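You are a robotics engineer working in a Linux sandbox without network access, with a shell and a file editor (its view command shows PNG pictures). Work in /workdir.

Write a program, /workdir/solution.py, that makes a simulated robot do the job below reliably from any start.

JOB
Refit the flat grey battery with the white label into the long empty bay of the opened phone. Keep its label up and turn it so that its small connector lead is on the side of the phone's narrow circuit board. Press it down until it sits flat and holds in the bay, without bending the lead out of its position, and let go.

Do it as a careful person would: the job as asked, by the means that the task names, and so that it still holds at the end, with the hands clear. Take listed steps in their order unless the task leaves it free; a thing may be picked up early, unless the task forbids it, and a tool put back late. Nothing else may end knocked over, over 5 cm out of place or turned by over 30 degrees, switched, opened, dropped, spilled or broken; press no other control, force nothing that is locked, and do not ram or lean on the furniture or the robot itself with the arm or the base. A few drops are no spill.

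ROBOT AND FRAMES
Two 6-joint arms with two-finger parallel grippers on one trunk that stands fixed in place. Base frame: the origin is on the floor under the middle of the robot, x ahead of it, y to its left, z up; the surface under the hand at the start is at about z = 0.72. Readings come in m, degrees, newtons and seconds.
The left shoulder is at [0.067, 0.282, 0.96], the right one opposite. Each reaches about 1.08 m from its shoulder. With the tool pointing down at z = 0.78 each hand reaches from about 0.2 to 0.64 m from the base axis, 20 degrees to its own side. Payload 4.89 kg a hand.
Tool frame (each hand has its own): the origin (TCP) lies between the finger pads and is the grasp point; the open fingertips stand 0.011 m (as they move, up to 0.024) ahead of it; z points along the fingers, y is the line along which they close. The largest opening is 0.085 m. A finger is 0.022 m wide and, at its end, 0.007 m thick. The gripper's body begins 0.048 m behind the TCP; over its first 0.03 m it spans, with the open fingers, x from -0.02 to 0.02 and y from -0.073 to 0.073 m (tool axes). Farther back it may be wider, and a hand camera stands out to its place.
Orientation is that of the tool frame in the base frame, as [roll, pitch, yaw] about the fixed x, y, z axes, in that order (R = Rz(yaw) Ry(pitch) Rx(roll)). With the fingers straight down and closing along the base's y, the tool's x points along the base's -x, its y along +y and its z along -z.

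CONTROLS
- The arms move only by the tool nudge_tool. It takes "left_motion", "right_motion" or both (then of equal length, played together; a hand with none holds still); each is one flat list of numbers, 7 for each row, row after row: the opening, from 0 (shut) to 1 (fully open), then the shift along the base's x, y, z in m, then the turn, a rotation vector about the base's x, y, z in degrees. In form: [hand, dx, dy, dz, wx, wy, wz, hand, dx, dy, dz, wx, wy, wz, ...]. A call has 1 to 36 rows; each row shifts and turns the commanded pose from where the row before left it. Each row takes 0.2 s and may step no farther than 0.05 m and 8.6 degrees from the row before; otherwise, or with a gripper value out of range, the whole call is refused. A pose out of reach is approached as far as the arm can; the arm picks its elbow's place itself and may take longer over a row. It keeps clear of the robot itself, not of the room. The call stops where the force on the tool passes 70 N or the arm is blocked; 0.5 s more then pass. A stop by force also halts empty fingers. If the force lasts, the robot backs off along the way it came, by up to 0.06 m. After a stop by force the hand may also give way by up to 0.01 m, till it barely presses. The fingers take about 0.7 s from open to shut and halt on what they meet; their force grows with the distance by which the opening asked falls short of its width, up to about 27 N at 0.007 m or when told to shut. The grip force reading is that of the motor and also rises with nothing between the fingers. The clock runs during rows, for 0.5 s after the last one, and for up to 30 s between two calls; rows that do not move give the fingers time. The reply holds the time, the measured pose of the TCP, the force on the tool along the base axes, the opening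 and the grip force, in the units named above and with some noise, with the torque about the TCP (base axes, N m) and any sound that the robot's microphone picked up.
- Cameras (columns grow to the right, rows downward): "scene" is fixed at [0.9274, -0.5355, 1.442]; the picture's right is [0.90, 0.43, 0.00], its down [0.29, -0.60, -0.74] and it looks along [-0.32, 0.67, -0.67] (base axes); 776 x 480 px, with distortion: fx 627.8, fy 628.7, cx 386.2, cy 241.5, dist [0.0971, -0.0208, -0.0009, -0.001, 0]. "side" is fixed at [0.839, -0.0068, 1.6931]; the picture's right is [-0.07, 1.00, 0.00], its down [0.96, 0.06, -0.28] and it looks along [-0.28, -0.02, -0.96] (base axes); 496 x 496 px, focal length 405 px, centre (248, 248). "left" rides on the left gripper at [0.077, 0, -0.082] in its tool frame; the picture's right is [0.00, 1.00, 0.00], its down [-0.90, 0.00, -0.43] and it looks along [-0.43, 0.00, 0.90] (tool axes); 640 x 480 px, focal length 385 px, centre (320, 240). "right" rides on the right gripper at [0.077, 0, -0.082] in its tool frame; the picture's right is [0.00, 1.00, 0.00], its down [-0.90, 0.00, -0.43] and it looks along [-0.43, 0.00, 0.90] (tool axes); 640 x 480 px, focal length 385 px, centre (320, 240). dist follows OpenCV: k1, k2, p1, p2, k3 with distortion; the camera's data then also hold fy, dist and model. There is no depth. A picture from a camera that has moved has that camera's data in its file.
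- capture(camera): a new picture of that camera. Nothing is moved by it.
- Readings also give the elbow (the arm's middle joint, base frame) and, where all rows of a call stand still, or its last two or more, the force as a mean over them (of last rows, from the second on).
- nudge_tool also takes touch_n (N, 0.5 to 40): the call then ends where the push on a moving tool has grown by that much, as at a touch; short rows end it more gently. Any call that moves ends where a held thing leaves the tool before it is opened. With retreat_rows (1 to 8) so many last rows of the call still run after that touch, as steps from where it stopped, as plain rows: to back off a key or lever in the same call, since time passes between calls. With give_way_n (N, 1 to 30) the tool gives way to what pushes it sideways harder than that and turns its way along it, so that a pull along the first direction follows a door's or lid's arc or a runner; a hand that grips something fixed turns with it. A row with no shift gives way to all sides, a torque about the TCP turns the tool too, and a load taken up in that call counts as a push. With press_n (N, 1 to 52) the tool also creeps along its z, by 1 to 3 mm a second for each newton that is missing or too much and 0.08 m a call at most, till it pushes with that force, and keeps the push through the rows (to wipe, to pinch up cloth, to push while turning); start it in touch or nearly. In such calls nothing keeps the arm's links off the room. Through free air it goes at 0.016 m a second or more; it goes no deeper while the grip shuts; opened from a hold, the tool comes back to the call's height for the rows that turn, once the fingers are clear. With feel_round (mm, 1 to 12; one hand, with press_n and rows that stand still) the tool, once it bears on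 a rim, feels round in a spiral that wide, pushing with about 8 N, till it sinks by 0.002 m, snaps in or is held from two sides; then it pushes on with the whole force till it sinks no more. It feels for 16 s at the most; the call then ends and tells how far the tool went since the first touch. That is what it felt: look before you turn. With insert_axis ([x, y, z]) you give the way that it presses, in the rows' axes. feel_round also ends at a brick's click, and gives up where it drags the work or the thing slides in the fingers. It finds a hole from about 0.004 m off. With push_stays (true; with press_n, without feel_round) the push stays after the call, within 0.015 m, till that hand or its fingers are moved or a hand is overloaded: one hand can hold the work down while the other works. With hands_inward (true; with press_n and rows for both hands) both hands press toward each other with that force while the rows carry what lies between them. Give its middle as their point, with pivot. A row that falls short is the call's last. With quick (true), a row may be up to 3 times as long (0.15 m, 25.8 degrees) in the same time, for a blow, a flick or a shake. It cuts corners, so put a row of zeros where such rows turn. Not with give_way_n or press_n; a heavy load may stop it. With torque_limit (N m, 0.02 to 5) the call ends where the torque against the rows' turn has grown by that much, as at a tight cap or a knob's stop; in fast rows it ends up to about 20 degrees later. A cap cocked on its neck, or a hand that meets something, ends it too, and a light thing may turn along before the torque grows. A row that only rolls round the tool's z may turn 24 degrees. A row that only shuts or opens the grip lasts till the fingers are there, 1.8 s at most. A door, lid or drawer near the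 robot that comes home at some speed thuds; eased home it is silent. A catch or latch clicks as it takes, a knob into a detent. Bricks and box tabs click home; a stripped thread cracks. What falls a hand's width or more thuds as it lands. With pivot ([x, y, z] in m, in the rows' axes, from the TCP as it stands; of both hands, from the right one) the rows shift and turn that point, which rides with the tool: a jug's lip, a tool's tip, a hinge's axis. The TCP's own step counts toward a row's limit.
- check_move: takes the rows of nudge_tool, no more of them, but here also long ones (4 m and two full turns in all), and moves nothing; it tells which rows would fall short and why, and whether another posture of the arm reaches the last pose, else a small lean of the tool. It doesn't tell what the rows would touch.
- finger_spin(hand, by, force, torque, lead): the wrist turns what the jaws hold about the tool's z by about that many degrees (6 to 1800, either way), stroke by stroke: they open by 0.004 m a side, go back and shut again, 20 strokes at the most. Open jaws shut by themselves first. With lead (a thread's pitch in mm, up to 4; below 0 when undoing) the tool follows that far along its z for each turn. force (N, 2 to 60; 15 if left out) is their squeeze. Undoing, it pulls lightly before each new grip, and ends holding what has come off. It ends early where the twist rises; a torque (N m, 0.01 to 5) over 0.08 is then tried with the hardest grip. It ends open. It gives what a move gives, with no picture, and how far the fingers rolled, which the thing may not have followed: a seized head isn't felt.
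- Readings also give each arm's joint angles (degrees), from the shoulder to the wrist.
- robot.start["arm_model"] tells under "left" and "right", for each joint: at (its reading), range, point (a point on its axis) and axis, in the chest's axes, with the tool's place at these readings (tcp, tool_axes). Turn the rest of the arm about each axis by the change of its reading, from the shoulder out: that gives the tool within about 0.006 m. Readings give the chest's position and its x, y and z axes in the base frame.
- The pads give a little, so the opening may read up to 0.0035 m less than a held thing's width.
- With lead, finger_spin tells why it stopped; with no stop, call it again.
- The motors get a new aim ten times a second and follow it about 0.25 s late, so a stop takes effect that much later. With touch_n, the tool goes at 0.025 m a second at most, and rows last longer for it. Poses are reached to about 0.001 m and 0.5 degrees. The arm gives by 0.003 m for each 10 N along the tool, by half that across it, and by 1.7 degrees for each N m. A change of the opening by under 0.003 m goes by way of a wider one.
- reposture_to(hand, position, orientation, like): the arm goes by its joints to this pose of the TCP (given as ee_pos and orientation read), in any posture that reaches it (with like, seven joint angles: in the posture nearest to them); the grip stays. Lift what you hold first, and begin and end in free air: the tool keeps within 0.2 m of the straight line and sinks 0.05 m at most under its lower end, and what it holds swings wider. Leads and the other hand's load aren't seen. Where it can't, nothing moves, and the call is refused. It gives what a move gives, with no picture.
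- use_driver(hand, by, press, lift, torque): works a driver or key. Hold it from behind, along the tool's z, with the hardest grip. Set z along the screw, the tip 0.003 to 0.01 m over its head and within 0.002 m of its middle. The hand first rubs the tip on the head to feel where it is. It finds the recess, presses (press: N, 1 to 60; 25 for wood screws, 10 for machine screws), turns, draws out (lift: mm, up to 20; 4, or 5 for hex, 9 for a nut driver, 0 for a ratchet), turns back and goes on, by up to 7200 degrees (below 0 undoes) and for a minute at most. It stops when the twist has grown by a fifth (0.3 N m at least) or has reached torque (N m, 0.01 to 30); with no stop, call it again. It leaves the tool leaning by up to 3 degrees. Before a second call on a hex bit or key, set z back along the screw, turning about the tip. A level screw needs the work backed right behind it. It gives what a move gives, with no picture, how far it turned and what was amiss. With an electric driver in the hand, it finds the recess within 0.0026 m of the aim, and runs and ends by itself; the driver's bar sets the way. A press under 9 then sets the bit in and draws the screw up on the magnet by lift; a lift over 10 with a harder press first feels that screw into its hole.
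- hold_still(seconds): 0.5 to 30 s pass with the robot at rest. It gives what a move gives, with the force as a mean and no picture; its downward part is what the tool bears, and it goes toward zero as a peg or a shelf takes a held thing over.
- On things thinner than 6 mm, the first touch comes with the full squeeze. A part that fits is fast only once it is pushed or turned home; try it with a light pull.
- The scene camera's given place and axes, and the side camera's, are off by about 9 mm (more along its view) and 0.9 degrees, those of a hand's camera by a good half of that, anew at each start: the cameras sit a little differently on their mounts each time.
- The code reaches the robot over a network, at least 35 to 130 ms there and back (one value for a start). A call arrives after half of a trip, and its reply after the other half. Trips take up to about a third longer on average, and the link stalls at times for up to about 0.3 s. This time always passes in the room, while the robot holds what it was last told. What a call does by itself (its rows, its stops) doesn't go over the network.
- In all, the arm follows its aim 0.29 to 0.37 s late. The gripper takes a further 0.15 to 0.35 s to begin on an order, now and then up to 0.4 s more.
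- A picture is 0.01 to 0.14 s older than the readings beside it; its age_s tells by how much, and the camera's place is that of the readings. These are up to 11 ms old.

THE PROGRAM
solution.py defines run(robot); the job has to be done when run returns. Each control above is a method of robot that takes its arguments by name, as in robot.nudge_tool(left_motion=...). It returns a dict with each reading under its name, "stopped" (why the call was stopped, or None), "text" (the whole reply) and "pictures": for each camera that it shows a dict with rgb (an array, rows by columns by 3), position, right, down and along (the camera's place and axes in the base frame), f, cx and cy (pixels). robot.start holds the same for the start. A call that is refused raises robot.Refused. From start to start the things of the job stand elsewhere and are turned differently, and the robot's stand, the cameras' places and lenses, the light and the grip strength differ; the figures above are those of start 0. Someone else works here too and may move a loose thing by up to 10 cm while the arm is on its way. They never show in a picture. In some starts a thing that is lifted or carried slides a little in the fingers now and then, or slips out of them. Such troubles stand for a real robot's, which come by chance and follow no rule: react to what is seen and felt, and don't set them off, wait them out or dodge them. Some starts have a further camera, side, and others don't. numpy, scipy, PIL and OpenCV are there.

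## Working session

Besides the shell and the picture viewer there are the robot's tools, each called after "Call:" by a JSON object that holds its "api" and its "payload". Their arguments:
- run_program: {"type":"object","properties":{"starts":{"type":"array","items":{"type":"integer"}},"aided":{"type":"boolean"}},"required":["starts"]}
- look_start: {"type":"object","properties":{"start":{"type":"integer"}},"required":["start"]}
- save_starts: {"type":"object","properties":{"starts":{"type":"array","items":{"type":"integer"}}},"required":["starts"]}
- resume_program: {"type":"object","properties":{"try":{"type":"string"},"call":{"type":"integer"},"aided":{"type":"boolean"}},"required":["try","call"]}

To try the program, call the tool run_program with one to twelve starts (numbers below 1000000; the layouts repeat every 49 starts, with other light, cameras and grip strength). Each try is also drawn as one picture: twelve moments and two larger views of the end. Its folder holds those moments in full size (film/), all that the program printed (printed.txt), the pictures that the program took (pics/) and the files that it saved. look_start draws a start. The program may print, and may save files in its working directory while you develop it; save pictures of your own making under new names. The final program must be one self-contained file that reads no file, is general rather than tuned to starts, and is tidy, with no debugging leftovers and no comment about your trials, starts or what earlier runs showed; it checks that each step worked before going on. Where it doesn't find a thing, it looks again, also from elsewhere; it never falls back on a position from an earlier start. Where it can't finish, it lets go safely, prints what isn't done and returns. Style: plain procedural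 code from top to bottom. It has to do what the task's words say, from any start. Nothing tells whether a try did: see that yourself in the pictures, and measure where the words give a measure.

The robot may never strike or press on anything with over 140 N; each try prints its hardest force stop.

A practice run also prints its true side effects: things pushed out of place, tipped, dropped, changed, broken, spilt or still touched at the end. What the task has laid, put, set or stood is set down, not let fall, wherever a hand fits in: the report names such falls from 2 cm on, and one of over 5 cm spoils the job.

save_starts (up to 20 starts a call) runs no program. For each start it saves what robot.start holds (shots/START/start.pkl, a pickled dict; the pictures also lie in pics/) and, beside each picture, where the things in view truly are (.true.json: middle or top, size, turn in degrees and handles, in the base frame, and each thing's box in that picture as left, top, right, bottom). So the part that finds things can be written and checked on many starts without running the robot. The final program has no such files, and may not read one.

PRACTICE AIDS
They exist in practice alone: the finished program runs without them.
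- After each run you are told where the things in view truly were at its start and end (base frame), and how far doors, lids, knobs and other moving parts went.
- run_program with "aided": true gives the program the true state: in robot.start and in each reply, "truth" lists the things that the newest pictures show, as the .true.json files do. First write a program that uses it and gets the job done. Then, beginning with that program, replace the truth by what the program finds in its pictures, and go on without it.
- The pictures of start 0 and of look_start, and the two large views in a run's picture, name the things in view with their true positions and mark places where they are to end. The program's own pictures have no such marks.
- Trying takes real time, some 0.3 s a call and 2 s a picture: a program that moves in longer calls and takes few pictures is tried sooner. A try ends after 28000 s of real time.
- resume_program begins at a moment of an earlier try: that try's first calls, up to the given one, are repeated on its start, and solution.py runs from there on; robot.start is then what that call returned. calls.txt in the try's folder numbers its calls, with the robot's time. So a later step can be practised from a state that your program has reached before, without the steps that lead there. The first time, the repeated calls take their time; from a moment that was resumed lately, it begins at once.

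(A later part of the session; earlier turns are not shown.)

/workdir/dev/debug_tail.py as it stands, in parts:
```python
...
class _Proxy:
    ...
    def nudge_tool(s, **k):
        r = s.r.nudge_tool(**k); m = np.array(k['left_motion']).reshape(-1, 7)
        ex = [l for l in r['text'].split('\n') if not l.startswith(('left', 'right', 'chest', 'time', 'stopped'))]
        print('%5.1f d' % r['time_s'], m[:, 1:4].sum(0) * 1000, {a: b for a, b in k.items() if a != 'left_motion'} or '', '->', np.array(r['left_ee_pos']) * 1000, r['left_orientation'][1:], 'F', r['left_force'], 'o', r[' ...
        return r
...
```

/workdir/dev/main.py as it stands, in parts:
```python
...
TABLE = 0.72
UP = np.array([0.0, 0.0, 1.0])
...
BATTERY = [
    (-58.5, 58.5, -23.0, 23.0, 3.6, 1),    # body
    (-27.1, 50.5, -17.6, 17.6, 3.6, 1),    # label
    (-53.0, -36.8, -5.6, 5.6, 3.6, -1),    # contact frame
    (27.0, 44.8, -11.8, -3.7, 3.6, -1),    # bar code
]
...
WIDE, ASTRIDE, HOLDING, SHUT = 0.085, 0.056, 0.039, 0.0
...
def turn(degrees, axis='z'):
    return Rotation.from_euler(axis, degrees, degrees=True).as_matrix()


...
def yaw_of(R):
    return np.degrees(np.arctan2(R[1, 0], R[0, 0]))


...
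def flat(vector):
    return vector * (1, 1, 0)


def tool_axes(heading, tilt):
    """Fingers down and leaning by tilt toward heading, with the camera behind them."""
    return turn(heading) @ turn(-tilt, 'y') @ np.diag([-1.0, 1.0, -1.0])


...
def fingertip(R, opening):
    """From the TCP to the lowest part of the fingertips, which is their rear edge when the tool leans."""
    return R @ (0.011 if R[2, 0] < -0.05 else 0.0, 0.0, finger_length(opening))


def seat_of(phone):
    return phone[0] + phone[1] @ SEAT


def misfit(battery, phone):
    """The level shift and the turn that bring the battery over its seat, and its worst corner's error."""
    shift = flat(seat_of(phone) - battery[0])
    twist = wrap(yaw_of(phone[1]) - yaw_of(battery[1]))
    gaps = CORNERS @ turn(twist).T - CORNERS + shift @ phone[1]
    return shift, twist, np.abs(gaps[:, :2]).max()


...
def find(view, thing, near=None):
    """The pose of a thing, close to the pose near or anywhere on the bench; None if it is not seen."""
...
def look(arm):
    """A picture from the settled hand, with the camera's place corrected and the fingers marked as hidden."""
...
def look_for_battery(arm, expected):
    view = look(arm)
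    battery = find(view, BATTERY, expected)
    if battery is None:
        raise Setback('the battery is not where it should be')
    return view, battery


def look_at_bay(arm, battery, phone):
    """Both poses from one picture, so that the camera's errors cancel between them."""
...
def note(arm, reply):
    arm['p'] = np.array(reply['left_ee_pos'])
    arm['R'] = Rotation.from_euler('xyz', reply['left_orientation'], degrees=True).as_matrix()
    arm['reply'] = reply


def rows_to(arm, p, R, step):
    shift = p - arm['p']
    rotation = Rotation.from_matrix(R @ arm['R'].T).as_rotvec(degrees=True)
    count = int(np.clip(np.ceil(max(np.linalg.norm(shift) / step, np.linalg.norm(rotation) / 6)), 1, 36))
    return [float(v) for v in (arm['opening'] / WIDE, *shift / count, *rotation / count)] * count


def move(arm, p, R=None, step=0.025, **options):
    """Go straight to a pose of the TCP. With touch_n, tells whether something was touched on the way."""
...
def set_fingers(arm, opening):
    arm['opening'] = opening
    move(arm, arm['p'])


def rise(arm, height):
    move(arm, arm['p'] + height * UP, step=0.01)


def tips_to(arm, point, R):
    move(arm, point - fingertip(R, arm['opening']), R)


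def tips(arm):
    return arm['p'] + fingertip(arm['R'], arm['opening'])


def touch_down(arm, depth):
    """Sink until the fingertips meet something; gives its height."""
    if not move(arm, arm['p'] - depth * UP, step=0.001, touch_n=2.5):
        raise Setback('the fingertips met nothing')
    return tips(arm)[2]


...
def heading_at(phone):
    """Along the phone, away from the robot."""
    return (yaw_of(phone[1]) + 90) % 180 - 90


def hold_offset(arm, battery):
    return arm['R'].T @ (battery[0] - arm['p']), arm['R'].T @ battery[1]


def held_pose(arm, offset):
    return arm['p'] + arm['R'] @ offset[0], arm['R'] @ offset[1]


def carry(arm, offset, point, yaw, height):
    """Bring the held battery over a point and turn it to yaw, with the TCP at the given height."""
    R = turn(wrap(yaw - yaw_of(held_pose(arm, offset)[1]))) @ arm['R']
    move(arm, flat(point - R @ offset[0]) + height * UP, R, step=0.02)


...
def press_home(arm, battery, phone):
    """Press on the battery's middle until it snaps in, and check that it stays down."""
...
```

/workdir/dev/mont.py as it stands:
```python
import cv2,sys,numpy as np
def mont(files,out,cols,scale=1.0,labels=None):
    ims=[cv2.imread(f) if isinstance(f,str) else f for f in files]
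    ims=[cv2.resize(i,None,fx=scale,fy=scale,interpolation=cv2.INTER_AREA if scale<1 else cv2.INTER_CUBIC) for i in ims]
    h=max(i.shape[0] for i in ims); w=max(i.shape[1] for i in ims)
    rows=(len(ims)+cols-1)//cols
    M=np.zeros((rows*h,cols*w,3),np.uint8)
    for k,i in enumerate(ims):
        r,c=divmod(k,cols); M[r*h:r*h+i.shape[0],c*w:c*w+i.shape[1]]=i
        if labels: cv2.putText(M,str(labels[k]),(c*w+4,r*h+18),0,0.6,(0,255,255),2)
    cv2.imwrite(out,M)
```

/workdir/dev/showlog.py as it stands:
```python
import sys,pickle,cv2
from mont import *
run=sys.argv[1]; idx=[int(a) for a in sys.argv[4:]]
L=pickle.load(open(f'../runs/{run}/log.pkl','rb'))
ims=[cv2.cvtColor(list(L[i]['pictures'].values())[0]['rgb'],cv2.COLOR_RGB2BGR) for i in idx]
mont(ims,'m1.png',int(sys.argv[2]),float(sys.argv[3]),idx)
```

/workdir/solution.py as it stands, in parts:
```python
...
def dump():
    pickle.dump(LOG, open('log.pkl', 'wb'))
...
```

Call:
{"api": "resume_program", "payload": {"try": "014_start3", "call": 26, "aided": true}}

```text
start 3: the program ran to its end; ended at 209 s after 120 calls; force stops 0; side effects: none; picture: runs/017_start3/film.png
truly, at the start (base frame, m): opened phone middle [0.872, 0.015, 0.723], turned 165.0 degrees; alcohol bottle cap middle [0.35, -0.1, 0.822], turned 90.0 degrees; glass screen guard middle [0.602, 0.271, 0.72], turned 142.0 degrees; alcohol bottle middle [0.35, -0.1, 0.766], turned 90.0 degrees; plastic spudger middle [0.45, 0.3, 0.723], turned 90.0 degrees; sealed cleaner tin middle [0.679, 0.174, 0.788], turned 83.0 degrees; navy curtain middle [0.574, -0.382, 1.033], its own corners [[0.555, -0.549, 0.153], [0.583, -0.208, 0.154], [0.587, -0.205, 1.91], [0.569, -0.55, 1.91]], 2% lying open; lamp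 lower arm middle [0.789, 0.308, 0.942], turned to -0.0 degrees (shut -15.0, open 35.0); repair book cover middle [0.595, 0.438, 0.734], turned to -0.0 degrees (shut 0.0, open 180.0); repair book middle [0.595, 0.438, 0.727], turned 86.0 degrees; white wiping rag middle [0.693, 0.313, 0.724], its own corners [[0.693, 0.215, 0.721], [0.628, 0.307, 0.721], [0.696, 0.407, 0.721], [0.631, 0.321, 0.723]], 58% lying open; phone display middle [0.727, 0.168, 0.792], turned 173.0 degrees; lamp swivel middle [0.768, 0.338, 0.767], turned to -0.0 degrees (shut -70.0, open 70.0); nipper handle middle [0.736, 0.24, 0.728], turned to -0.0 degrees (shut 0.0, open 28.0); parts case handle middle [0.365, 0.05, 0.806], turned to -0.0 degrees (shut 0.0, open 178.0); black flex board middle [0.758, 0.237, 0.721], turned 90.0 degrees
truly, at the end (base frame, m): opened phone middle [0.872, 0.015, 0.723], turned 165.0 degrees; phone battery middle [0.644, 0.025, 0.722], turned 0.0 degrees; phone battery lead middle [0.617, -0.008, 0.723], turned to -0.0 degrees (shut 0.0, open 95.0); toothpick middle [0.705, -0.115, 0.753], turned 90.0 degrees; sealed cleaner tin middle [0.679, 0.174, 0.788], turned 83.0 degrees; toothpick middle [0.704, -0.122, 0.753], turned 90.0 degrees; toothpick middle [0.709, -0.122, 0.753], turned 90.0 degrees; toothpick middle [0.718, -0.119, 0.753], turned 90.0 degrees; toothpick middle [0.7, -0.129, 0.753], turned 90.0 degrees; toothpick pot middle [0.709, -0.126, 0.752], turned 90.0 degrees; antenna plate middle [0.806, 0.03, 0.725], turned 165.0 degrees; toothpick middle [0.706, -0.13, 0.753], turned 90.0 degrees; toothpick pot cap middle [0.709, -0.126, 0.784], turned 90.0 degrees; toothpick middle [0.72, -0.127, 0.753], turned 90.0 degrees; phone display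 middle [0.727, 0.168, 0.792], turned 173.0 degrees; toothpick middle [0.719, -0.131, 0.753], turned 90.0 degrees
truly, parts that move: lamp lower arm turns from -15 (shut) to 35 (open) degrees: -0 at the start, -0 to -0 on the way, -0 at the end; repair book cover turns from 0 (shut) to 180 (open) degrees: -0 at the start, -0 to -0 on the way, -0 at the end; lamp swivel turns from -70 (shut) to 70 (open) degrees: -0 at the start, -0 to -0 on the way, -0 at the end; nipper handle turns from 0 (shut) to 28 (open) degrees: -0 at the start, -0 to -0 on the way, -0 at the end; parts case handle turns from 0 (shut) to 178 (open) degrees: -0 at the start, -0 to -0 on the way, -0 at the end; parts case lid turns from 0 (shut) to 100 (open) degrees: -0 at the start, -0 to -0 on the way, -0 at the end; phone battery lead turns from 0 (shut) to 95 (open) degrees: -0 at the start, -0 to -0 on the way, -0 at the end; driver swivel cap turns from 0 (shut) to 360 (open) degrees: 0 at the start, 0 to 0 on the way, 0 at the end
tilt 0 grip 0.039 step 0.02 rise 0.0016 closed (0.0472, 30.6, 0.2) HELD moves 8 t 17.9 [0.0472, 0.0472, 0.0472, 0.0469, 0.0469, 0.0469, 0.0469, 0.0469, 0.0469, 0.0469] 
      [0.593, 0.024, 0.737] 0 [0.735, 0.739] [0.5894, 0.0244, 0.7571]
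tilt 12 grip 0.039 step 0.02 rise 0.0016 closed (0.0468, 30.2, 0.3) HELD moves 8 t 15.4 [0.0468, 0.0468, 0.0468, 0.0468, 0.0468, 0.0468, 0.0468, 0.0468, 0.0468, 0.0468] 
      [0.587, 0.025, 0.736] 0 [0.734, 0.738] [0.5906, 0.0249, 0.7585]
tilt 26 grip 0.039 step 0.02 rise 0.0016 closed (0.047, 30.4, 1.8) HELD moves 8 t 15.6 [0.047, 0.047, 0.047, 0.047, 0.047, 0.047, 0.047, 0.047, 0.047, 0.047] 
      [0.593, 0.025, 0.736] 0 [0.734, 0.738] [0.5896, 0.0247, 0.7592]
tilt 26 grip 0.039 step 0.04 rise 0.0016 closed (0.047, 30.1, 0.1) HELD moves 8 t 11.5 [0.047, 0.047, 0.047, 0.047, 0.047, 0.047, 0.047, 0.047, 0.047, 0.047] 
      [0.589, 0.025, 0.736] 0 [0.734, 0.738] [0.5869, 0.0249, 0.7587]
tilt 26 grip 0.043 step 0.02 rise 0.0016 closed (0.0466, 12.2, 0.2) HELD moves 8 t 15.5 [0.0466, 0.0466, 0.0466, 0.0466, 0.0466, 0.0466, 0.0466, 0.0466, 0.0466, 0.0466] 
      [0.593, 0.025, 0.737] 1 [0.735, 0.739] [0.5904, 0.0253, 0.7594]
tilt 26 grip 0.0 step 0.02 rise 0.0016 closed (0.0469, 30.5, -0.5) HELD moves 8 t 15.3 [0.0469, 0.0469, 0.0469, 0.0469, 0.0469, 0.0469, 0.0469, 0.0469, 0.0469, 0.0469] 
      [0.593, 0.024, 0.736] 0 [0.734, 0.738] [0.5894, 0.0242, 0.7587]
```

```bash
cd /workdir; cat dev/main.py - > solution.py <<'EOF'

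np.set_printoptions(suppress=True, precision=2, linewidth=200)
def trial(arm, battery, tilt, lift, n=8, x0=0.70, y0=-0.03):
    arm['opening'] = ASTRIDE
    rise(arm, 0.03)
    battery = find(look(arm), BATTERY)
    heading = (yaw_of(battery[1]) + 100) % 180 - 100
    R = tool_axes(heading, tilt)
    tips_to(arm, flat(battery[0]) + (TABLE + 0.02) * UP, R)
    _, battery = look_for_battery(arm, battery)
    tips_to(arm, flat(battery[0]) - turn(heading) @ (0.004, 0, 0) + (TABLE + 0.008) * UP, R)
    touch_down(arm, 0.016)
    if lift: rise(arm, lift)
    set_fingers(arm, HOLDING); print('tilt', tilt, 'lift', lift, arm['reply']['left_opening'], arm['reply']['left_force'])
    z = arm['p'][2]
    offset = hold_offset(arm, battery)
    def see(tag):
        _, b = look_for_battery(arm, held_pose(arm, offset))
        o = hold_offset(arm, b)
        tipz = b[1].T @ (arm['p'] + fingertip(arm['R'], 0.047) - b[0])
        print('  ', tag, 't', arm['reply']['time_s'], 'tip in battery', tipz * 1000, 'rot', Rotation.from_matrix(offset[1].T @ o[1]).as_rotvec(degrees=True), arm['reply']['left_opening'])
    try:
        see('closed')
        rise(arm, 0.015); see('lifted')
        move(arm, (x0 - 0.05, y0, z + 0.015), tool_axes(0, tilt), step=0.02); see('turned')
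        for k in range(1, n + 1):
            move(arm, (x0 + 0.05 * (1 if k % 2 else -1), y0, z + 0.015), step=0.02); see(k)
        move(arm, (x0, y0, z + 0.001))
    except Setback as s: print('  ', s)
    set_fingers(arm, ASTRIDE)
def run(robot):
    arm = {'robot': robot, 'opening': ASTRIDE, 'lens': np.array([-2.9, -0.6, -8.8]) / 1000}
    note(arm, robot.start)
    trial(arm, None, 26, 0)
    trial(arm, None, 0, 0)
    trial(arm, None, 14, 0)
EOF
```

```text
(no output)
```

Call:
{"api": "resume_program", "payload": {"try": "014_start1", "call": 33}}

```text
start 1: the program ran to its end; ended at 131 s after 66 calls; force stops 0; side effects: none; picture: runs/018_start1/film.png
truly, at the start (base frame, m): opened phone middle [0.965, -0.017, 0.723], turned 177.0 degrees; navy curtain middle [0.674, -0.432, 1.033], its own corners [[0.654, -0.6, 0.153], [0.684, -0.259, 0.154], [0.687, -0.255, 1.91], [0.669, -0.6, 1.91]], 2% lying open; alcohol bottle cap middle [0.45, -0.15, 0.822], turned 90.0 degrees; plastic spudger middle [0.55, 0.25, 0.723], turned 90.0 degrees; glass screen guard middle [0.702, 0.221, 0.72], turned 142.0 degrees; repair book cover middle [0.695, 0.388, 0.734], turned to -0.0 degrees (shut 0.0, open 180.0); lamp lower arm middle [0.889, 0.258, 0.942], turned to -0.0 degrees (shut -15.0, open 35.0); repair book middle [0.695, 0.388, 0.727], turned 86.0 degrees; sealed cleaner tin middle [0.779, 0.123, 0.788], turned 83.0 degrees; white wiping rag middle [0.793, 0.263, 0.724], its own corners [[0.793, 0.164, 0.721], [0.729, 0.256, 0.721], [0.796, 0.357, 0.721], [0.731, 0.271, 0.723]], 58% lying open; alcohol bottle middle [0.45, -0.15, 0.766], turned 90.0 degrees; toothpick pot cap middle [0.809, -0.176, 0.784], turned 90.0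 degrees; phone display middle [0.827, 0.117, 0.792], turned 173.0 degrees; lamp swivel middle [0.868, 0.288, 0.767], turned to -0.0 degrees (shut -70.0, open 70.0); toothpick middle [0.8, -0.179, 0.753], turned 90.0 degrees; toothpick pot middle [0.809, -0.176, 0.752], turned 90.0 degrees
truly, at the end (base frame, m): opened phone middle [0.965, -0.017, 0.723], turned 177.0 degrees; phone battery middle [0.659, -0.025, 0.722], turned 0.0 degrees; phone battery lead middle [0.632, -0.059, 0.723], turned to -0.0 degrees (shut 0.0, open 95.0); driver swivel cap middle [0.55, -0.013, 0.726], turned to 0.0 degrees (shut 0.0, open 360.0); teal precision screwdriver middle [0.55, 0.056, 0.728], turned 90.0 degrees; parts case latch middle [0.492, 0.0, 0.756], turned to 0.0 degrees (shut 0.0, open 80.0); sealed cleaner tin middle [0.779, 0.123, 0.788], turned 83.0 degrees; toothpick middle [0.805, -0.165, 0.753], turned 90.0 degrees; navy curtain middle [0.674, -0.432, 1.033], its own corners [[0.654, -0.6, 0.153], [0.684, -0.259, 0.154], [0.687, -0.255, 1.91], [0.669, -0.6, 1.91]], 2% lying open; toothpick pot middle [0.809, -0.176, 0.752], turned 90.0 degrees; toothpick pot cap middle [0.809, -0.176, 0.784], turned 90.0 degrees; toothpick middle [0.814, -0.186, 0.753], turned 90.0 degrees; phone display middle [0.827, 0.117, 0.792], turned 173.0 degrees; parts case handle middle [0.465, 0.0, 0.806], turned to -0.0 degrees (shut 0.0, open 178.0); antenna plate middle [0.897, -0.015, 0.725], turned 177.0 degrees; aluminium parts case middle [0.45, 0.0, 0.745], turned 90.0 degrees
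truly, parts that move: repair book cover turns from 0 (shut) to 180 (open) degrees: -0 at the start, -0 to -0 on the way, -0 at the end; lamp lower arm turns from -15 (shut) to 35 (open) degrees: -0 at the start, -0 to -0 on the way, -0 at the end; lamp swivel turns from -70 (shut) to 70 (open) degrees: -0 at the start, -0 to -0 on the way, -0 at the end; phone battery lead turns from 0 (shut) to 95 (open) degrees: -0 at the start, -0 to -0 on the way, -0 at the end; driver swivel cap turns from 0 (shut) to 360 (open) degrees: 0 at the start, 0 to 0 on the way, 0 at the end; parts case latch turns from 0 (shut) to 80 (open) degrees: 0 at the start, 0 to 0 on the way, 0 at the end; parts case handle turns from 0 (shut) to 178 (open) degrees: -0 at the start, -0 to -0 on the way, -0 at the end; parts case lid turns from 0 (shut) to 100 (open) degrees: -0 at the start, -0 to -0 on the way, -0 at the end
tilt 26 lift 0 0.0468 [-0.9, 1.0, 4.6]
   closed t 62.6 tip in battery [-3.42 -0.71  0.32] rot [ 0.09 -0.04 -0.01] 0.0468
   lifted t 65.2 tip in battery [-3.66 -0.82  0.21] rot [-0.01 -0.02  0.01] 0.0468
   turned t 70.5 tip in battery [-3.59 -0.15  0.23] rot [ 0.12 -0.01 -0.04] 0.0468
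   1 t 73.9 tip in battery [-3.56 -0.1  -0.1 ] rot [-0.01  0.04 -0.03] 0.0468
   2 t 77.3 tip in battery [-3.64 -0.12  0.35] rot [ 0.1   0.04 -0.03] 0.0468
   the battery slipped out of the fingers
tilt 0 lift 0 0.0468 [-1.0, -0.2, 3.8]
   closed t 95.8 tip in battery [-3.37  0.05  0.57] rot [-0.07 -0.03 -0.13] 0.0468
   lifted t 98.5 tip in battery [-3.47 -0.44  0.28] rot [ 0.03  0.03 -0.11] 0.0468
   the battery slipped out of the fingers
tilt 14 lift 0 0.0468 [-1.0, -0.3, 5.3]
   closed t 116.0 tip in battery [-2.32 -0.23  0.36] rot [-0.27 -0.08 -0.04] 0.0468
   lifted t 118.7 tip in battery [-2.68 -0.08  0.47] rot [-0.17 -0.09  0.  ] 0.0468
   turned t 121.3 tip in battery [-2.26 -0.21  0.37] rot [-0.27 -0.03  0.06] 0.0468
   1 t 124.7 tip in battery [-1.97 -0.06  0.32] rot [-0.54 -0.01  0.05] 0.0468
   2 t 128.1 tip in battery [-2.17 -0.22  0.36] rot [-0.26 -0.04  0.05] 0.0468
   the battery slipped out of the fingers
```

```bash
cd /workdir; sed -n 28,70p runs/014_start3/trace.txt | cut -c1-200; cd dev; python showlog.py 014_start3 3 0.66 1 6 7 8 9 10
```

```text
 44.9 d [ 0.  0. 15.]  -> [611.4  24.3 758.3] [11.7, -90.4] F [-0.5, -0.1, -0.8] o 0.0469  
   #6 B 1.00/0.17 [610.4  22.5 734.5] yaw -90.5 sl 0.1 err [-0.6 -0.5  0.5] -0.5 (0.3s)
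 50.0 d [ 1.8 -0.4  0.7]  -> [613.4  24.6 757.9] [11.9, -179.8] F [0.1, 0.4, -0.5] o 0.0469  
 53.3 d [257.7  -0.7   1. ]  -> [870.   22.7 759.1] [11.9, -179.8] F [-0.3, -0.3, -0.7] o 0.0469  
 54.5 d [ 10.9 -19.2  -0.2]  -> [880.8   4.3 759.2] [11.9, 165.2] F [0.1, -0.5, 0.6] o 0.0469  
   #7 B 0.99/0.34 [878.7   4.7 735.3] yaw 165.2 sl 0.1 err [-0.3 -0.3  0.3] -0.8 (0.3s)
   #7 P 0.72/0.36 [871.9  15.6 718.9] yaw 165.1 sl 0.9 err [-0.1  0.6 -1.1] 0.1 (0.3s)
   misfit [4.7 2.9] -0.08 deg, worst 4.70, dz 16.4, slant 0.9
 57.2 d [ 0.   0.  -0.4]  -> [882.    3.1 759.2] [11.9, 165.3] F [-0.2, -0.2, -0.3] o 0.0469  
 58.1 d [-6.5 -0.3 -0.3]  -> [874.5   3.5 758.8] [11.9, 165.3] F [-1.9, 0.2, -0.6] o 0.0469  
   #8 B 0.97/0.25 [872.3   3.8 734.4] yaw 165.2 sl 0.2 err [-0.7 -0.2 -0.6] -0.8 (0.3s)
   #8 P 0.86/0.30 [871.5  15.5 719.5] yaw 165.1 sl 0.1 err [-0.5  0.5 -0.5] 0.1 (0.3s)
   misfit [-0.9  0.6] -0.10 deg, worst 0.95, dz 14.9, slant 0.1
 60.7 d [ 0.7 -0.8 -2.8]  -> [875.7   3.3 755.3] [11.9, 164.8] F [0.4, -0.5, 0.1] o 0.0469  
   misfit [0.5 0.7] 0.40 deg, worst 1.16, dz 11.7, slant 0.1
 61.8 d [-0.7 -0.6 -3.6] {'touch_n': 2.5} -> [874.7   2.4 752. ] [11.9, 164.8] F [0.0, -0.6, -0.4] o 0.0469  
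   #9 B 0.94/0.40 [872.8   2.6 728.3] yaw 164.7 sl 0.4 err [-0.2 -0.4  0.3] -0.3 (0.3s)
   #9 P 0.88/0.23 [871.7  15.3 719.7] yaw 165.1 sl 0.1 err [-0.3  0.3 -0.3] 0.1 (0.3s)
   misfit [-0.4 -0.4] 0.41 deg, worst 0.80, dz 8.7, slant 0.3
 64.8 d [0. 0. 0.]  -> [874.7   2.2 752.1] [11.9, 164.8] F [0.4, -0.8, -0.3] o 0.0538  
 65.9 d [ 0.  0. 15.]  -> [875.1   2.1 767.7] [11.9, 164.8] F [0.0, -0.8, 0.6] o 0.0538  
   tilt 12
 66.8 d [ 4.5 -0.9 -0.5]  -> [879.1   1.3 766. ] [12.0, 165.4] F [-0.4, 0.0, 0.3] o 0.0538  
   #10 B 1.00/0.26 [872.6   2.6 722.7] yaw 164.8 sl 0.3 err [-0.4 -0.4 -0.3] -0.2 (0.3s)
   #10 P 0.86/0.26 [871.7  15.2 719.8] yaw 165.1 sl 0.2 err [-0.3  0.2 -0.2] 0.1 (0.4s)
 70.1 d [0. 0. 0.]  -> [879.1   1.4 766.3] [12.0, 165.4] F [0.6, -0.9, -0.5] o 0.0  
   misfit [-0.5 -0.3] 0.34 deg, worst 0.68, dz 2.8, slant 0.4
 71.0 d [-0.9 -0.3 -6.3]  -> [878.4   1.4 760.4] [11.9, 164.8] F [0.1, -0.8, 0.8] o 0.0  
 74.2 d [  0.   0. -16.] {'touch_n': 2.5} -> [878.5   1.1 751.6] [11.9, 164.8] F [-0.1, -0.2, 0.4] o 0.0 stopped in row 13 (left hand): TOUCH b 
 77.8 d [  0.   0. -25.] {'touch_n': 20} -> [879.1   1.2 750.5] [11.9, 164.8] F [-0.1, 0.8, 2.1] o 0.0 stopped in row 15 (left hand): TOUCH b ['heard: snap']
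 78.7 d [0. 0. 5.]  -> [878.9   1.  754.2] [11.9, 164.8] F [-0.3, -0.2, 0.3] o 0.0  
 80.8 d [  0.   0. -12.] {'touch_n': 2.5} -> [879.2   1.1 750.4] [11.9, 164.8] F [0.0, -0.3, 1.1] o 0.0 stopped in row 8 (left hand): TOUCH by 
 82.1 d [ 0.  0. 20.]  -> [878.9   0.3 770.2] [11.9, 164.8] F [-1.1, -0.7, -0.1] o 0.0  
 83.7 d [0. 0. 0.]  -> [878.9   0.3 770.2] [11.9, 164.8] F [0.5, 0.4, 0.1] o 0.0565  
   #11 B 1.00/0.38 [873.    2.7 721.6] yaw 164.8 sl 0.2 err [-1.  -0.3  0.6] -0.2 (0.2s)
   #11 P 0.84/0.25 [871.8  15.1 719.8] yaw 165.1 sl 0.1 err [-0.2  0.1 -0.2] 0.1 (0.3s)
   misfit [-0.4 -0. ] 0.35 deg, worst 0.52, dz 1.8, slant 0.1
 87.5 d [ 0.  0. 60.]  -> [878.9   1.3 830.3] [11.9, 164.8] F [0.6, -1.0, 0.4] o 0.0565  
 89.9 d [-158.9   18.7   89.7]  -> [719.5  19.4 920.9] [10.3, -179.7] F [-0.3, 0.3, -0.4] o 0.0565  
Done: the battery sits in the bay.
```

View /workdir/dev/m1.png

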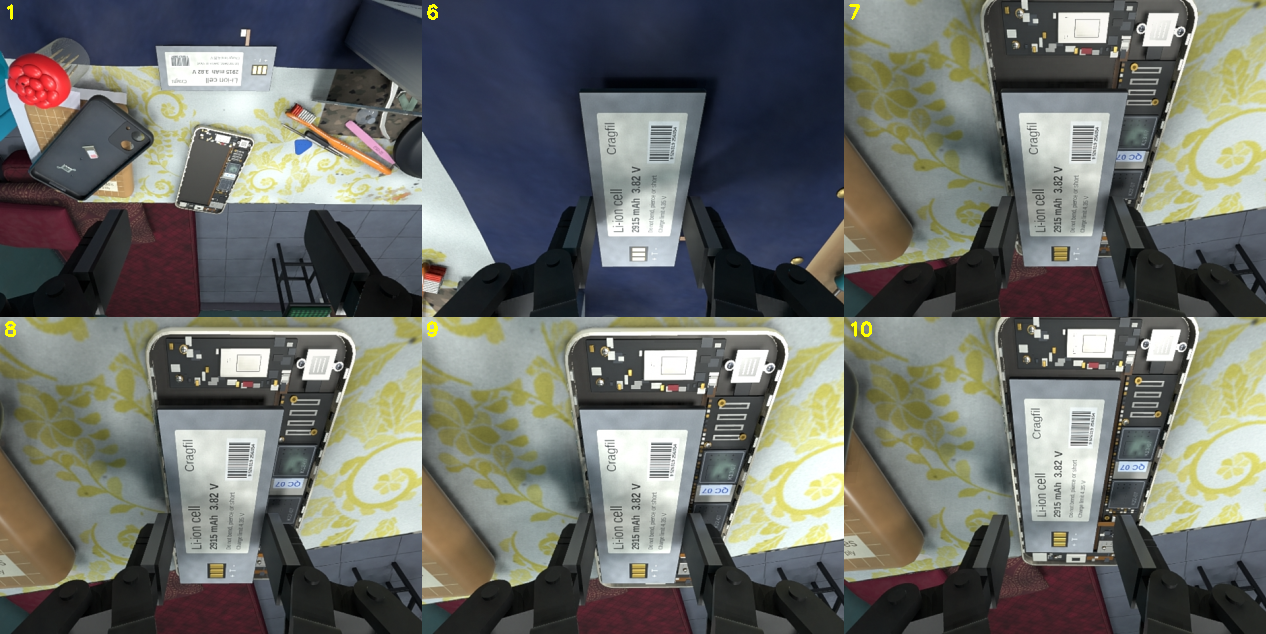

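```bash
cd /workdir; cat > dev/exp_drag.py <<'EOF'

np.set_printoptions(suppress=True, precision=1, linewidth=200)
class Tr:
    def __init__(s, r): s.r = r; s.t = {}; s.L = []
    def __getattr__(s, n): return getattr(s.r, n)
    def hold_still(s, **k): s.last = s.r.hold_still(**k); return s.last
    def capture(s, **k):
        c = s.r.capture(**k); s.t.update({t['name']: t for t in c.get('truth', [])}); s.L.append(dict(c, r=s.last)); return c
def tell(arm, tag, battery, phone):
    s, tw, e = misfit(battery, phone); T = arm['robot'].t
    print(tag, 'off', -(s @ turn(heading_at(phone)))[:2] * 1000, 'twist %.1f worst %.1f dz %.1f rot' % (tw, e * 1000, (phone[1].T @ (battery[0] - phone[0]))[2] * 1000), Rotation.from_matrix(phone[1].T @ battery[1]).as_euler('xyz', degrees=True)[:2],
          '| P', T['opened phone']['centre'][:2], T['opened phone']['yaw'], 'B', T['phone battery']['centre'], T['phone battery']['tilt'], 'lead', T.get('phone battery lead', {}).get('now'))
def drop_at(arm, offset, phone, dx, dy, dyaw):
    H = turn(heading_at(phone))
    carry(arm, offset, seat_of(phone) + H @ (dx, dy, 0), yaw_of(phone[1]) + dyaw, arm['pick'][0][2] + 0.015)
    battery = held_pose(arm, offset)
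    set_fingers(arm, ASTRIDE); rise(arm, 0.02)
    return flat(battery[0]) + (TABLE + 0.005) * UP, battery[1]
def drag(arm, battery, phone, tilt, spread, force, n=5, to=None):
    for i in range(n):
        battery, phone = look_at_bay(arm, battery, phone); tell(arm, ' %d' % i, battery, phone)
        goal = phone if to is None else to
        shift, twist, error = misfit(battery, goal)
        if error < (0.0018 if to is None else 0.01) or i == n - 1: break
        heading = (yaw_of(battery[1]) + 90) % 180 - 90
        R = tool_axes(heading, tilt); arm['opening'] = spread
        tips_to(arm, battery[0] + 0.015 * UP, R)
        z = touch_down(arm, 0.02)
        R2 = turn(twist) @ arm['R']
        target = tips(arm) + shift - fingertip(R2, spread)
        p0 = tips(arm)
        move(arm, target, R2, step=0.004, press_n=force)
        print('    touch %.1f' % (z * 1000), 'asked', shift[:2] * 1000, 'tips moved', (tips(arm) - p0) * 1000, 'F', arm['reply']['left_force'])
        rise(arm, 0.02); set_fingers(arm, ASTRIDE)
        battery = (flat(battery[0] + shift) + (TABLE + 0.003) * UP, goal[1])
    return battery, phone
def begin(robot, lens, zpick):
    arm = {'robot': Tr(robot), 'opening': HOLDING, 'lens': np.array(lens) / 1000}
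    note(arm, robot.start); arm['pick'] = (np.array([0, 0, zpick]), None)
    v = look(arm); battery = find(v, BATTERY, (arm['p'] + fingertip(arm['R'], 0.047), turn(YAW)))
    return arm, hold_offset(arm, battery)
EOF
grep "lens\|o 0.04" runs/014_start3/trace.txt | head -3
cat dev/main.py dev/exp_drag.py - > solution.py <<'EOF'
YAW = 180
def run(robot):
    arm, offset = begin(robot, LENS, 0.7435)
    phone = (np.array([0.872, 0.015, 0.72]), turn(165))
    try:
      for (dx, dy, dyaw), to in [((-0.07, 0.0, 15), 1), ((-0.03, 0.015, 15), 0)][1:]:
        battery = drop_at(arm, offset, phone, dx, dy, dyaw)
        battery, phone = drag(arm, battery, phone, 12, 0.02, 2.5)
    finally:
        import pickle; pickle.dump(arm['robot'].L, open('log.pkl', 'wb'))
EOF
L=$(grep lens runs/014_start3/trace.txt | head -1 | sed 's/.*\[ *//; s/\]//; s/  */,/g'); echo "LENS = [$L]" | tee -a solution.py
```

```text
   lens [-3.  -2.1 -5.4]
 43.8 d [0. 0. 0.]  -> [611.8  24.2 743.9] [11.7, -90.4] F [0.3, 0.6, 2.6] o 0.0469  
 44.9 d [ 0.  0. 15.]  -> [611.4  24.3 758.3] [11.7, -90.4] F [-0.5, -0.1, -0.8] o 0.0469  
LENS = [-3.,-2.1,-5.4]
```

Call:
{"api": "resume_program", "payload": {"try": "014_start3", "call": 32, "aided": true}}

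```text
start 3: the program ran to its end; ended at 103 s after 35 calls; force stops 0; side effects: none; picture: runs/019_start3/film.png
truly, at the start (base frame, m): opened phone middle [0.872, 0.015, 0.723], turned 165.0 degrees; alcohol bottle cap middle [0.35, -0.1, 0.822], turned 90.0 degrees; glass screen guard middle [0.602, 0.271, 0.72], turned 142.0 degrees; alcohol bottle middle [0.35, -0.1, 0.766], turned 90.0 degrees; plastic spudger middle [0.45, 0.3, 0.723], turned 90.0 degrees; sealed cleaner tin middle [0.679, 0.174, 0.788], turned 83.0 degrees; navy curtain middle [0.574, -0.382, 1.033], its own corners [[0.555, -0.549, 0.153], [0.583, -0.208, 0.154], [0.587, -0.205, 1.91], [0.569, -0.55, 1.91]], 2% lying open; lamp lower arm middle [0.789, 0.308, 0.942], turned to -0.0 degrees (shut -15.0, open 35.0); repair book cover middle [0.595, 0.438, 0.734], turned to -0.0 degrees (shut 0.0, open 180.0); repair book middle [0.595, 0.438, 0.727], turned 86.0 degrees; white wiping rag middle [0.693, 0.313, 0.724], its own corners [[0.693, 0.215, 0.721], [0.628, 0.307, 0.721], [0.696, 0.407, 0.721], [0.631, 0.321, 0.723]], 58% lying open; phone display middle [0.727, 0.168, 0.792], turned 173.0 degrees; lamp swivel middle [0.768, 0.338, 0.767], turned to -0.0 degrees (shut -70.0, open 70.0); nipper handle middle [0.736, 0.24, 0.728], turned to -0.0 degrees (shut 0.0, open 28.0); parts case handle middle [0.365, 0.05, 0.806], turned to -0.0 degrees (shut 0.0, open 178.0); black flex board middle [0.758, 0.237, 0.721], turned 90.0 degrees
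truly, at the end (base frame, m): opened phone middle [0.883, 0.008, 0.723], turned 164.0 degrees; phone battery middle [0.877, 0.003, 0.726], turned 171.0 degrees; phone battery lead middle [0.909, 0.032, 0.729], turned to -0.0 degrees (shut 0.0, open 95.0); board screw middle [0.854, 0.034, 0.723], turned 164.0 degrees; board screw middle [0.816, -0.001, 0.724], turned 164.0 degrees; antenna plate middle [0.817, 0.024, 0.725], turned 164.0 degrees; tiny screw middle [0.823, 0.045, 0.725], turned 164.0 degrees; board screw middle [0.807, 0.004, 0.724], turned 164.0 degrees; camera bracket middle [0.825, 0.051, 0.725], turned 164.0 degrees; rear camera module middle [0.828, 0.05, 0.723], turned 164.0 degrees; tiny screw middle [0.828, 0.058, 0.725], turned 164.0 degrees; sim card middle [0.815, -0.127, 0.747], turned 96.0 degrees; sim tray middle [0.811, -0.127, 0.746], turned 96.0 degrees; phone case middle [0.816, -0.13, 0.749], turned 133.0 degrees; tissue pack middle [0.823, -0.141, 0.732], turned 83.0 degrees; opening pick middle [0.822, 0.133, 0.72], turned 78.0 degrees
truly, parts that move: lamp lower arm turns from -15 (shut) to 35 (open) degrees: -0 at the start, -0 to -0 on the way, -0 at the end; repair book cover turns from 0 (shut) to 180 (open) degrees: -0 at the start, -0 to -0 on the way, -0 at the end; lamp swivel turns from -70 (shut) to 70 (open) degrees: -0 at the start, -0 to -0 on the way, -0 at the end; nipper handle turns from 0 (shut) to 28 (open) degrees: -0 at the start, -0 to -0 on the way, -0 at the end; parts case handle turns from 0 (shut) to 178 (open) degrees: -0 at the start, -0 to -0 on the way, -0 at the end; phone battery lead turns from 0 (shut) to 95 (open) degrees: -0 at the start, -0 to -0 on the way, -0 at the end; driver swivel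 cap turns from 0 (shut) to 360 (open) degrees: 0 at the start, 0 to 0 on the way, 0 at the end
 0 off [-28.7  14.6] twist -14.8 worst 36.6 dz 6.0 rot [-5.2 -1.3] | P [0.872, 0.015] 165.0 B [0.849, 0.024, 0.728] 6 lead -0.0
    touch 730.0 asked [ 24.1 -21.4] tips moved [ 25.2 -20.9  -2. ] F [-0.4, -0.7, 0.4]
 1 off [-15.2   8.6] twist -10.1 worst 20.2 dz 4.9 rot [-1.  -0.4] | P [0.872, 0.015] 165.0 B [0.861, 0.015, 0.727] 1 lead -0.0
    touch 728.1 asked [ 12.5 -12.2] tips moved [ 12.3 -12.1  -0.5] F [-0.5, 0.8, 2.2]
 2 off [-9.2  5.5] twist -7.6 worst 13.5 dz 4.6 rot [-3.8 -1.4] | P [0.874, 0.014] 165.0 B [0.869, 0.009, 0.726] 4 lead -0.0
    touch 728.1 asked [ 7.4 -7.7] tips moved [ 7.1 -7.1 -0.2] F [-0.5, 1.1, 2.6]
 3 off [-9.2  5.3] twist -7.4 worst 12.9 dz 4.6 rot [-3.7 -1.4] | P [0.878, 0.011] 165.0 B [0.872, 0.006, 0.726] 4 lead -0.0
    touch 728.1 asked [ 7.5 -7.5] tips moved [ 6.9 -7.1 -0.3] F [-1.5, 0.4, 3.0]
 4 off [-9.2  5.1] twist -7.2 worst 12.7 dz 4.5 rot [-3.6 -1.4] | P [0.883, 0.008] 164.0 B [0.877, 0.003, 0.726] 4 lead -0.0
```

```bash
cd /workdir/dev; python showlog.py 019_start3 3 0.66 1 2 3 4 5
```

```text
(no output)
```

View /workdir/dev/m1.png

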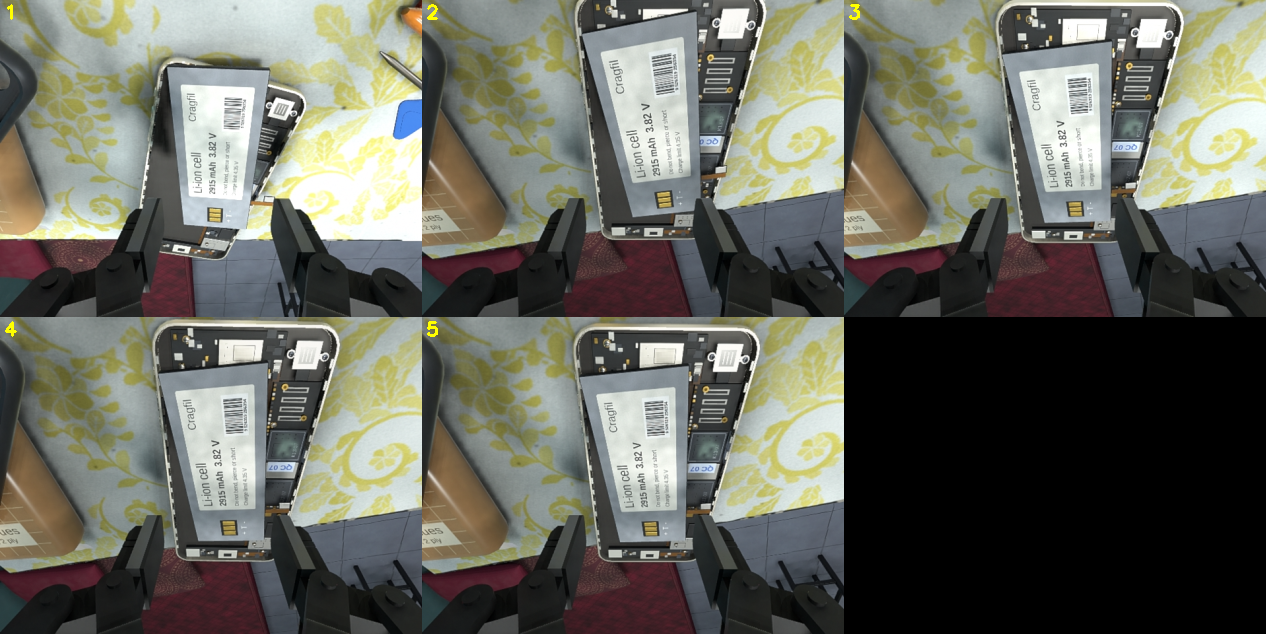

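```bash
cd /workdir; cat >> dev/exp_drag.py <<'EOF'
def drag2(arm, battery, phone, tilt, force, n=8, step=0.002, end=0.04):
    R = tool_axes(heading_at(phone), tilt)
    for i in range(n):
        battery, phone = look_at_bay(arm, battery, phone); tell(arm, ' %d' % i, battery, phone)
        shift, twist, error = misfit(battery, phone)
        if error < 0.0018 or i == n - 1: break
        ends = np.array([(end, 0, 0), (-end, 0, 0)])
        here = battery[0] + ends @ battery[1].T
        gaps = (seat_of(phone) + ends @ phone[1].T - here) @ phone[1]
        k = np.argmax(np.abs(gaps[:, 1]))
        if abs(gaps[k, 1]) > 0.0012:
            point, way = here[k], phone[1][:, 1] * gaps[k, 1]
            after = here.copy(); after[k] += way
            d = after[0] - after[1]
            expect = after.mean(axis=0), turn(np.degrees(np.arctan2(d[1], d[0])))
        else:
            point, way = battery[0], shift
            expect = seat_of(phone), phone[1]
        way = flat(way)
        arm['opening'] = SHUT
        tips_to(arm, point + 0.012 * UP, R)
        z = touch_down(arm, 0.02)
        p0 = tips(arm)
        move(arm, arm['p'] + way, step=step, press_n=force)
        print('    at', ((point - battery[0]) @ turn(heading_at(phone)))[0].round(3), 'touch %.1f' % (z * 1000), 'asked', (way @ turn(heading_at(phone)))[:2] * 1000, 'tips moved', (tips(arm) - p0) @ turn(heading_at(phone)) * 1000, 'F', arm['reply']['left_force'])
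        rise(arm, 0.01); arm['opening'] = ASTRIDE
        tips_to(arm, flat(expect[0]) + (TABLE + 0.03) * UP, R)
        battery = expect
    return battery, phone
EOF
cat dev/main.py dev/exp_drag.py - > solution.py <<'EOF'
YAW = 180
LENS = [-3.,-2.1,-5.4]
def run(robot):
    arm, offset = begin(robot, LENS, 0.7435)
    phone = (np.array([0.872, 0.015, 0.72]), turn(165))
    try:
        battery = drop_at(arm, offset, phone, -0.03, 0.015, 15)
        battery, phone = drag2(arm, battery, phone, 12, 2.5, n=10)
    finally:
        import pickle; pickle.dump(arm['robot'].L, open('log.pkl', 'wb'))
EOF
```

```text
(no output)
```

Call:
{"api": "resume_program", "payload": {"try": "014_start3", "call": 32, "aided": true}}

```text
start 3: the program ran to its end; ended at 150 s after 70 calls; force stops 0; side effects: none; picture: runs/020_start3/film.png
truly, at the start (base frame, m): opened phone middle [0.872, 0.015, 0.723], turned 165.0 degrees; alcohol bottle cap middle [0.35, -0.1, 0.822], turned 90.0 degrees; glass screen guard middle [0.602, 0.271, 0.72], turned 142.0 degrees; alcohol bottle middle [0.35, -0.1, 0.766], turned 90.0 degrees; plastic spudger middle [0.45, 0.3, 0.723], turned 90.0 degrees; sealed cleaner tin middle [0.679, 0.174, 0.788], turned 83.0 degrees; navy curtain middle [0.574, -0.382, 1.033], its own corners [[0.555, -0.549, 0.153], [0.583, -0.208, 0.154], [0.587, -0.205, 1.91], [0.569, -0.55, 1.91]], 2% lying open; lamp lower arm middle [0.789, 0.308, 0.942], turned to -0.0 degrees (shut -15.0, open 35.0); repair book cover middle [0.595, 0.438, 0.734], turned to -0.0 degrees (shut 0.0, open 180.0); repair book middle [0.595, 0.438, 0.727], turned 86.0 degrees; white wiping rag middle [0.693, 0.313, 0.724], its own corners [[0.693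, 0.215, 0.721], [0.628, 0.307, 0.721], [0.696, 0.407, 0.721], [0.631, 0.321, 0.723]], 58% lying open; phone display middle [0.727, 0.168, 0.792], turned 173.0 degrees; lamp swivel middle [0.768, 0.338, 0.767], turned to -0.0 degrees (shut -70.0, open 70.0); nipper handle middle [0.736, 0.24, 0.728], turned to -0.0 degrees (shut 0.0, open 28.0); parts case handle middle [0.365, 0.05, 0.806], turned to -0.0 degrees (shut 0.0, open 178.0); black flex board middle [0.758, 0.237, 0.721], turned 90.0 degrees
truly, at the end (base frame, m): opened phone middle [0.872, 0.016, 0.723], turned 165.0 degrees; phone battery middle [0.866, 0.006, 0.725], turned 166.0 degrees; phone battery lead middle [0.901, 0.032, 0.726], turned to 5.6 degrees (shut 0.0, open 95.0); board screw middle [0.843, 0.042, 0.723], turned 165.0 degrees; board screw middle [0.806, 0.005, 0.724], turned 167.0 degrees; antenna plate middle [0.806, 0.031, 0.725], turned 165.0 degrees; board screw middle [0.796, 0.011, 0.724], turned 165.0 degrees; tiny screw middle [0.812, 0.052, 0.725], turned 165.0 degrees; camera bracket middle [0.814, 0.058, 0.725], turned 165.0 degrees; rear camera module middle [0.817, 0.057, 0.723], turned 165.0 degrees; tiny screw middle [0.816, 0.065, 0.725], turned 165.0 degrees; sim card middle [0.815, -0.127, 0.747], turned 96.0 degrees; sim tray middle [0.811, -0.127, 0.746], turned 96.0 degrees; phone case middle [0.816, -0.13, 0.749], turned 133.0 degrees; opening pick middle [0.822, 0.133, 0.72], turned 78.0 degrees; tissue pack middle [0.823, -0.141, 0.732], turned 83.0 degrees
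truly, parts that move: lamp lower arm turns from -15 (shut) to 35 (open) degrees: -0 at the start, -0 to -0 on the way, -0 at the end; repair book cover turns from 0 (shut) to 180 (open) degrees: -0 at the start, -0 to -0 on the way, -0 at the end; lamp swivel turns from -70 (shut) to 70 (open) degrees: -0 at the start, -0 to -0 on the way, -0 at the end; nipper handle turns from 0 (shut) to 28 (open) degrees: -0 at the start, -0 to -0 on the way, -0 at the end; parts case handle turns from 0 (shut) to 178 (open) degrees: -0 at the start, -0 to -0 on the way, -0 at the end; phone battery lead turns from 0 (shut) to 95 (open) degrees: -0 at the start, -0 to 5.6 on the way, 5.6 at the end; driver swivel cap turns from 0 (shut) to 360 (open) degrees: 0 at the start, 0 to 0 on the way, 0 at the end
 0 off [-28.9  14.6] twist -15.0 worst 36.9 dz 6.1 rot [-5.2 -1.3] | P [0.872, 0.015] 165.0 B [0.849, 0.024, 0.728] 6 lead -0.0
    at 0.039 touch 728.8 asked [  0.  -24.9] tips moved [  0.7 -25.9  -1.8] F [0.6, 1.0, 1.6]
 1 off [-28.2   1.2] twist -3.9 worst 29.9 dz 5.1 rot [-3.9 -2.2] | P [0.872, 0.015] 165.0 B [0.847, 0.011, 0.727] 5 lead -0.0
    at 0.04 touch 727.0 asked [ 0. -4.] tips moved [ 0.  -4.1 -1.9] F [0.2, 0.3, 1.0]
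 2 off [-28.   -0.3] twist -2.4 worst 29.0 dz 4.4 rot [-0.1 -2.7] | P [0.872, 0.015] 165.0 B [0.847, 0.01, 0.726] 3 lead -0.0
    at -0.04 touch 729.1 asked [-0.  2.] tips moved [ 0.5  1.7 -0.1] F [-1.5, -0.5, 4.3]
 3 off [-27.2   1. ] twist -1.5 worst 27.9 dz 3.7 rot [-0.1 -2.4] | P [0.872, 0.015] 165.0 B [0.848, 0.011, 0.726] 3 lead -0.0
    at 0.04 touch 725.1 asked [ 0. -2.] tips moved [ 0.6 -1.5 -0.2] F [-0.3, 1.2, 3.9]
 4 off [-26.8  -0.7] twist -1.5 worst 27.4 dz 4.1 rot [-0.2 -2.5] | P [0.872, 0.015] 165.0 B [0.848, 0.009, 0.726] 3 lead -0.0
    at -0.04 touch 729.2 asked [-0.   1.7] tips moved [-0.   0.6 -0.2] F [-0.7, -1.9, 2.0]
 5 off [-26.9   0.3] twist -1.3 worst 27.5 dz 3.7 rot [ 0.  -2.4] | P [0.872, 0.015] 165.0 B [0.848, 0.01, 0.726] 3 lead -0.0
    at 0.0 touch 727.0 asked [26.9 -0.3] tips moved [27.7 -0.2 -1. ] F [-1.3, -0.8, 1.5]
 6 off [-9.3 -0.1] twist -1.7 worst 10.1 dz 3.6 rot [-0.1 -2. ] | P [0.872, 0.015] 165.0 B [0.865, 0.005, 0.725] 2 lead 0.4
    at -0.04 touch 727.7 asked [-0.   1.3] tips moved [ 0.8  1.5 -0.2] F [-0.6, -1.4, 2.8]
 7 off [-9.   0.5] twist -1.7 worst 9.7 dz 3.6 rot [-0.1 -2. ] | P [0.872, 0.016] 165.0 B [0.865, 0.006, 0.725] 2 lead 0.4
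    at 0.04 touch 725.1 asked [ 0.  -1.7] tips moved [ 0.3 -1.7  0. ] F [0.4, 1.1, 1.2]
 8 off [-8.6 -0.6] twist -1.1 worst 9.1 dz 3.7 rot [ 0.1 -2. ] | P [0.872, 0.016] 165.0 B [0.866, 0.005, 0.725] 2 lead 0.4
    at -0.04 touch 727.7 asked [0.  1.4] tips moved [ 0.7  1.1 -0.7] F [-0.4, 0.4, 1.7]
 9 off [-8.   0.1] twist -1.1 worst 8.4 dz 3.3 rot [-0.3 -1.8] | P [0.872, 0.016] 165.0 B [0.866, 0.006, 0.725] 2 lead 5.6
```

```bash
cd /workdir; cat >> dev/exp_drag.py <<'EOF'
def drag3(arm, battery, phone, tilt, force, n=8, step=0.002, end=0.035):
    R = tool_axes(heading_at(phone), tilt)
    for i in range(n):
        battery, phone = look_at_bay(arm, battery, phone); tell(arm, ' %d' % i, battery, phone)
        shift, twist, error = misfit(battery, phone)
        if error < 0.0015 or i == n - 1: break
        ends = np.array([(end, 0, 0), (-end, 0, 0)])
        here = battery[0] + ends @ battery[1].T
        gaps = (seat_of(phone) + ends @ phone[1].T - here) @ phone[1]
        k = np.argmax(np.abs(gaps[:, 1]))
        if abs(gaps[k, 1]) > min(0.002, abs(gaps[k, 0])):
            point, way = here[k], phone[1][:, 1] * gaps[k, 1]
            after = here.copy(); after[k] += way
            d = after[0] - after[1]
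            expect = after.mean(axis=0), turn(np.degrees(np.arctan2(d[1], d[0])))
        else:
            point, way = battery[0], shift
            expect = seat_of(phone), phone[1]
        way = flat(way)
        arm['opening'] = SHUT
        tips_to(arm, point + 0.012 * UP, R)
        z = touch_down(arm, 0.02)
        p0 = tips(arm)
        rows = rows_to(arm, arm['p'], arm['R'], 1) * 4 + rows_to(arm, arm['p'] + way, arm['R'], step)
        note(arm, arm['robot'].nudge_tool(left_motion=rows[:36 * 7], press_n=force))
        print('    at', ((point - battery[0]) @ turn(heading_at(phone)))[0].round(3), 'touch %.1f' % (z * 1000), 'asked', (way @ turn(heading_at(phone)))[:2] * 1000, 'tips moved', (tips(arm) - p0) @ turn(heading_at(phone)) * 1000, 'F', arm['reply']['left_force'])
        rise(arm, 0.01); arm['opening'] = ASTRIDE
        tips_to(arm, flat(expect[0]) + (TABLE + 0.03) * UP, R)
        battery = expect
    return battery, phone
EOF
cat dev/main.py dev/exp_drag.py - > solution.py <<'EOF'
YAW = 180
LENS = [-3.,-2.1,-5.4]
def run(robot):
    arm, offset = begin(robot, LENS, 0.7435)
    phone = (np.array([0.872, 0.015, 0.72]), turn(165))
    try:
        battery = drop_at(arm, offset, phone, -0.04, -0.012, -8)
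        battery, phone = drag3(arm, battery, phone, 12, 3.5, n=10)
        press_home(arm, battery, phone); print('pressed')
        battery, phone = look_at_bay(arm, battery, phone); tell(arm, 'end', battery, phone)
    except Setback as s: print(s)
    finally:
        import pickle; pickle.dump(arm['robot'].L, open('log.pkl', 'wb'))
EOF
```

```text
(no output)
```

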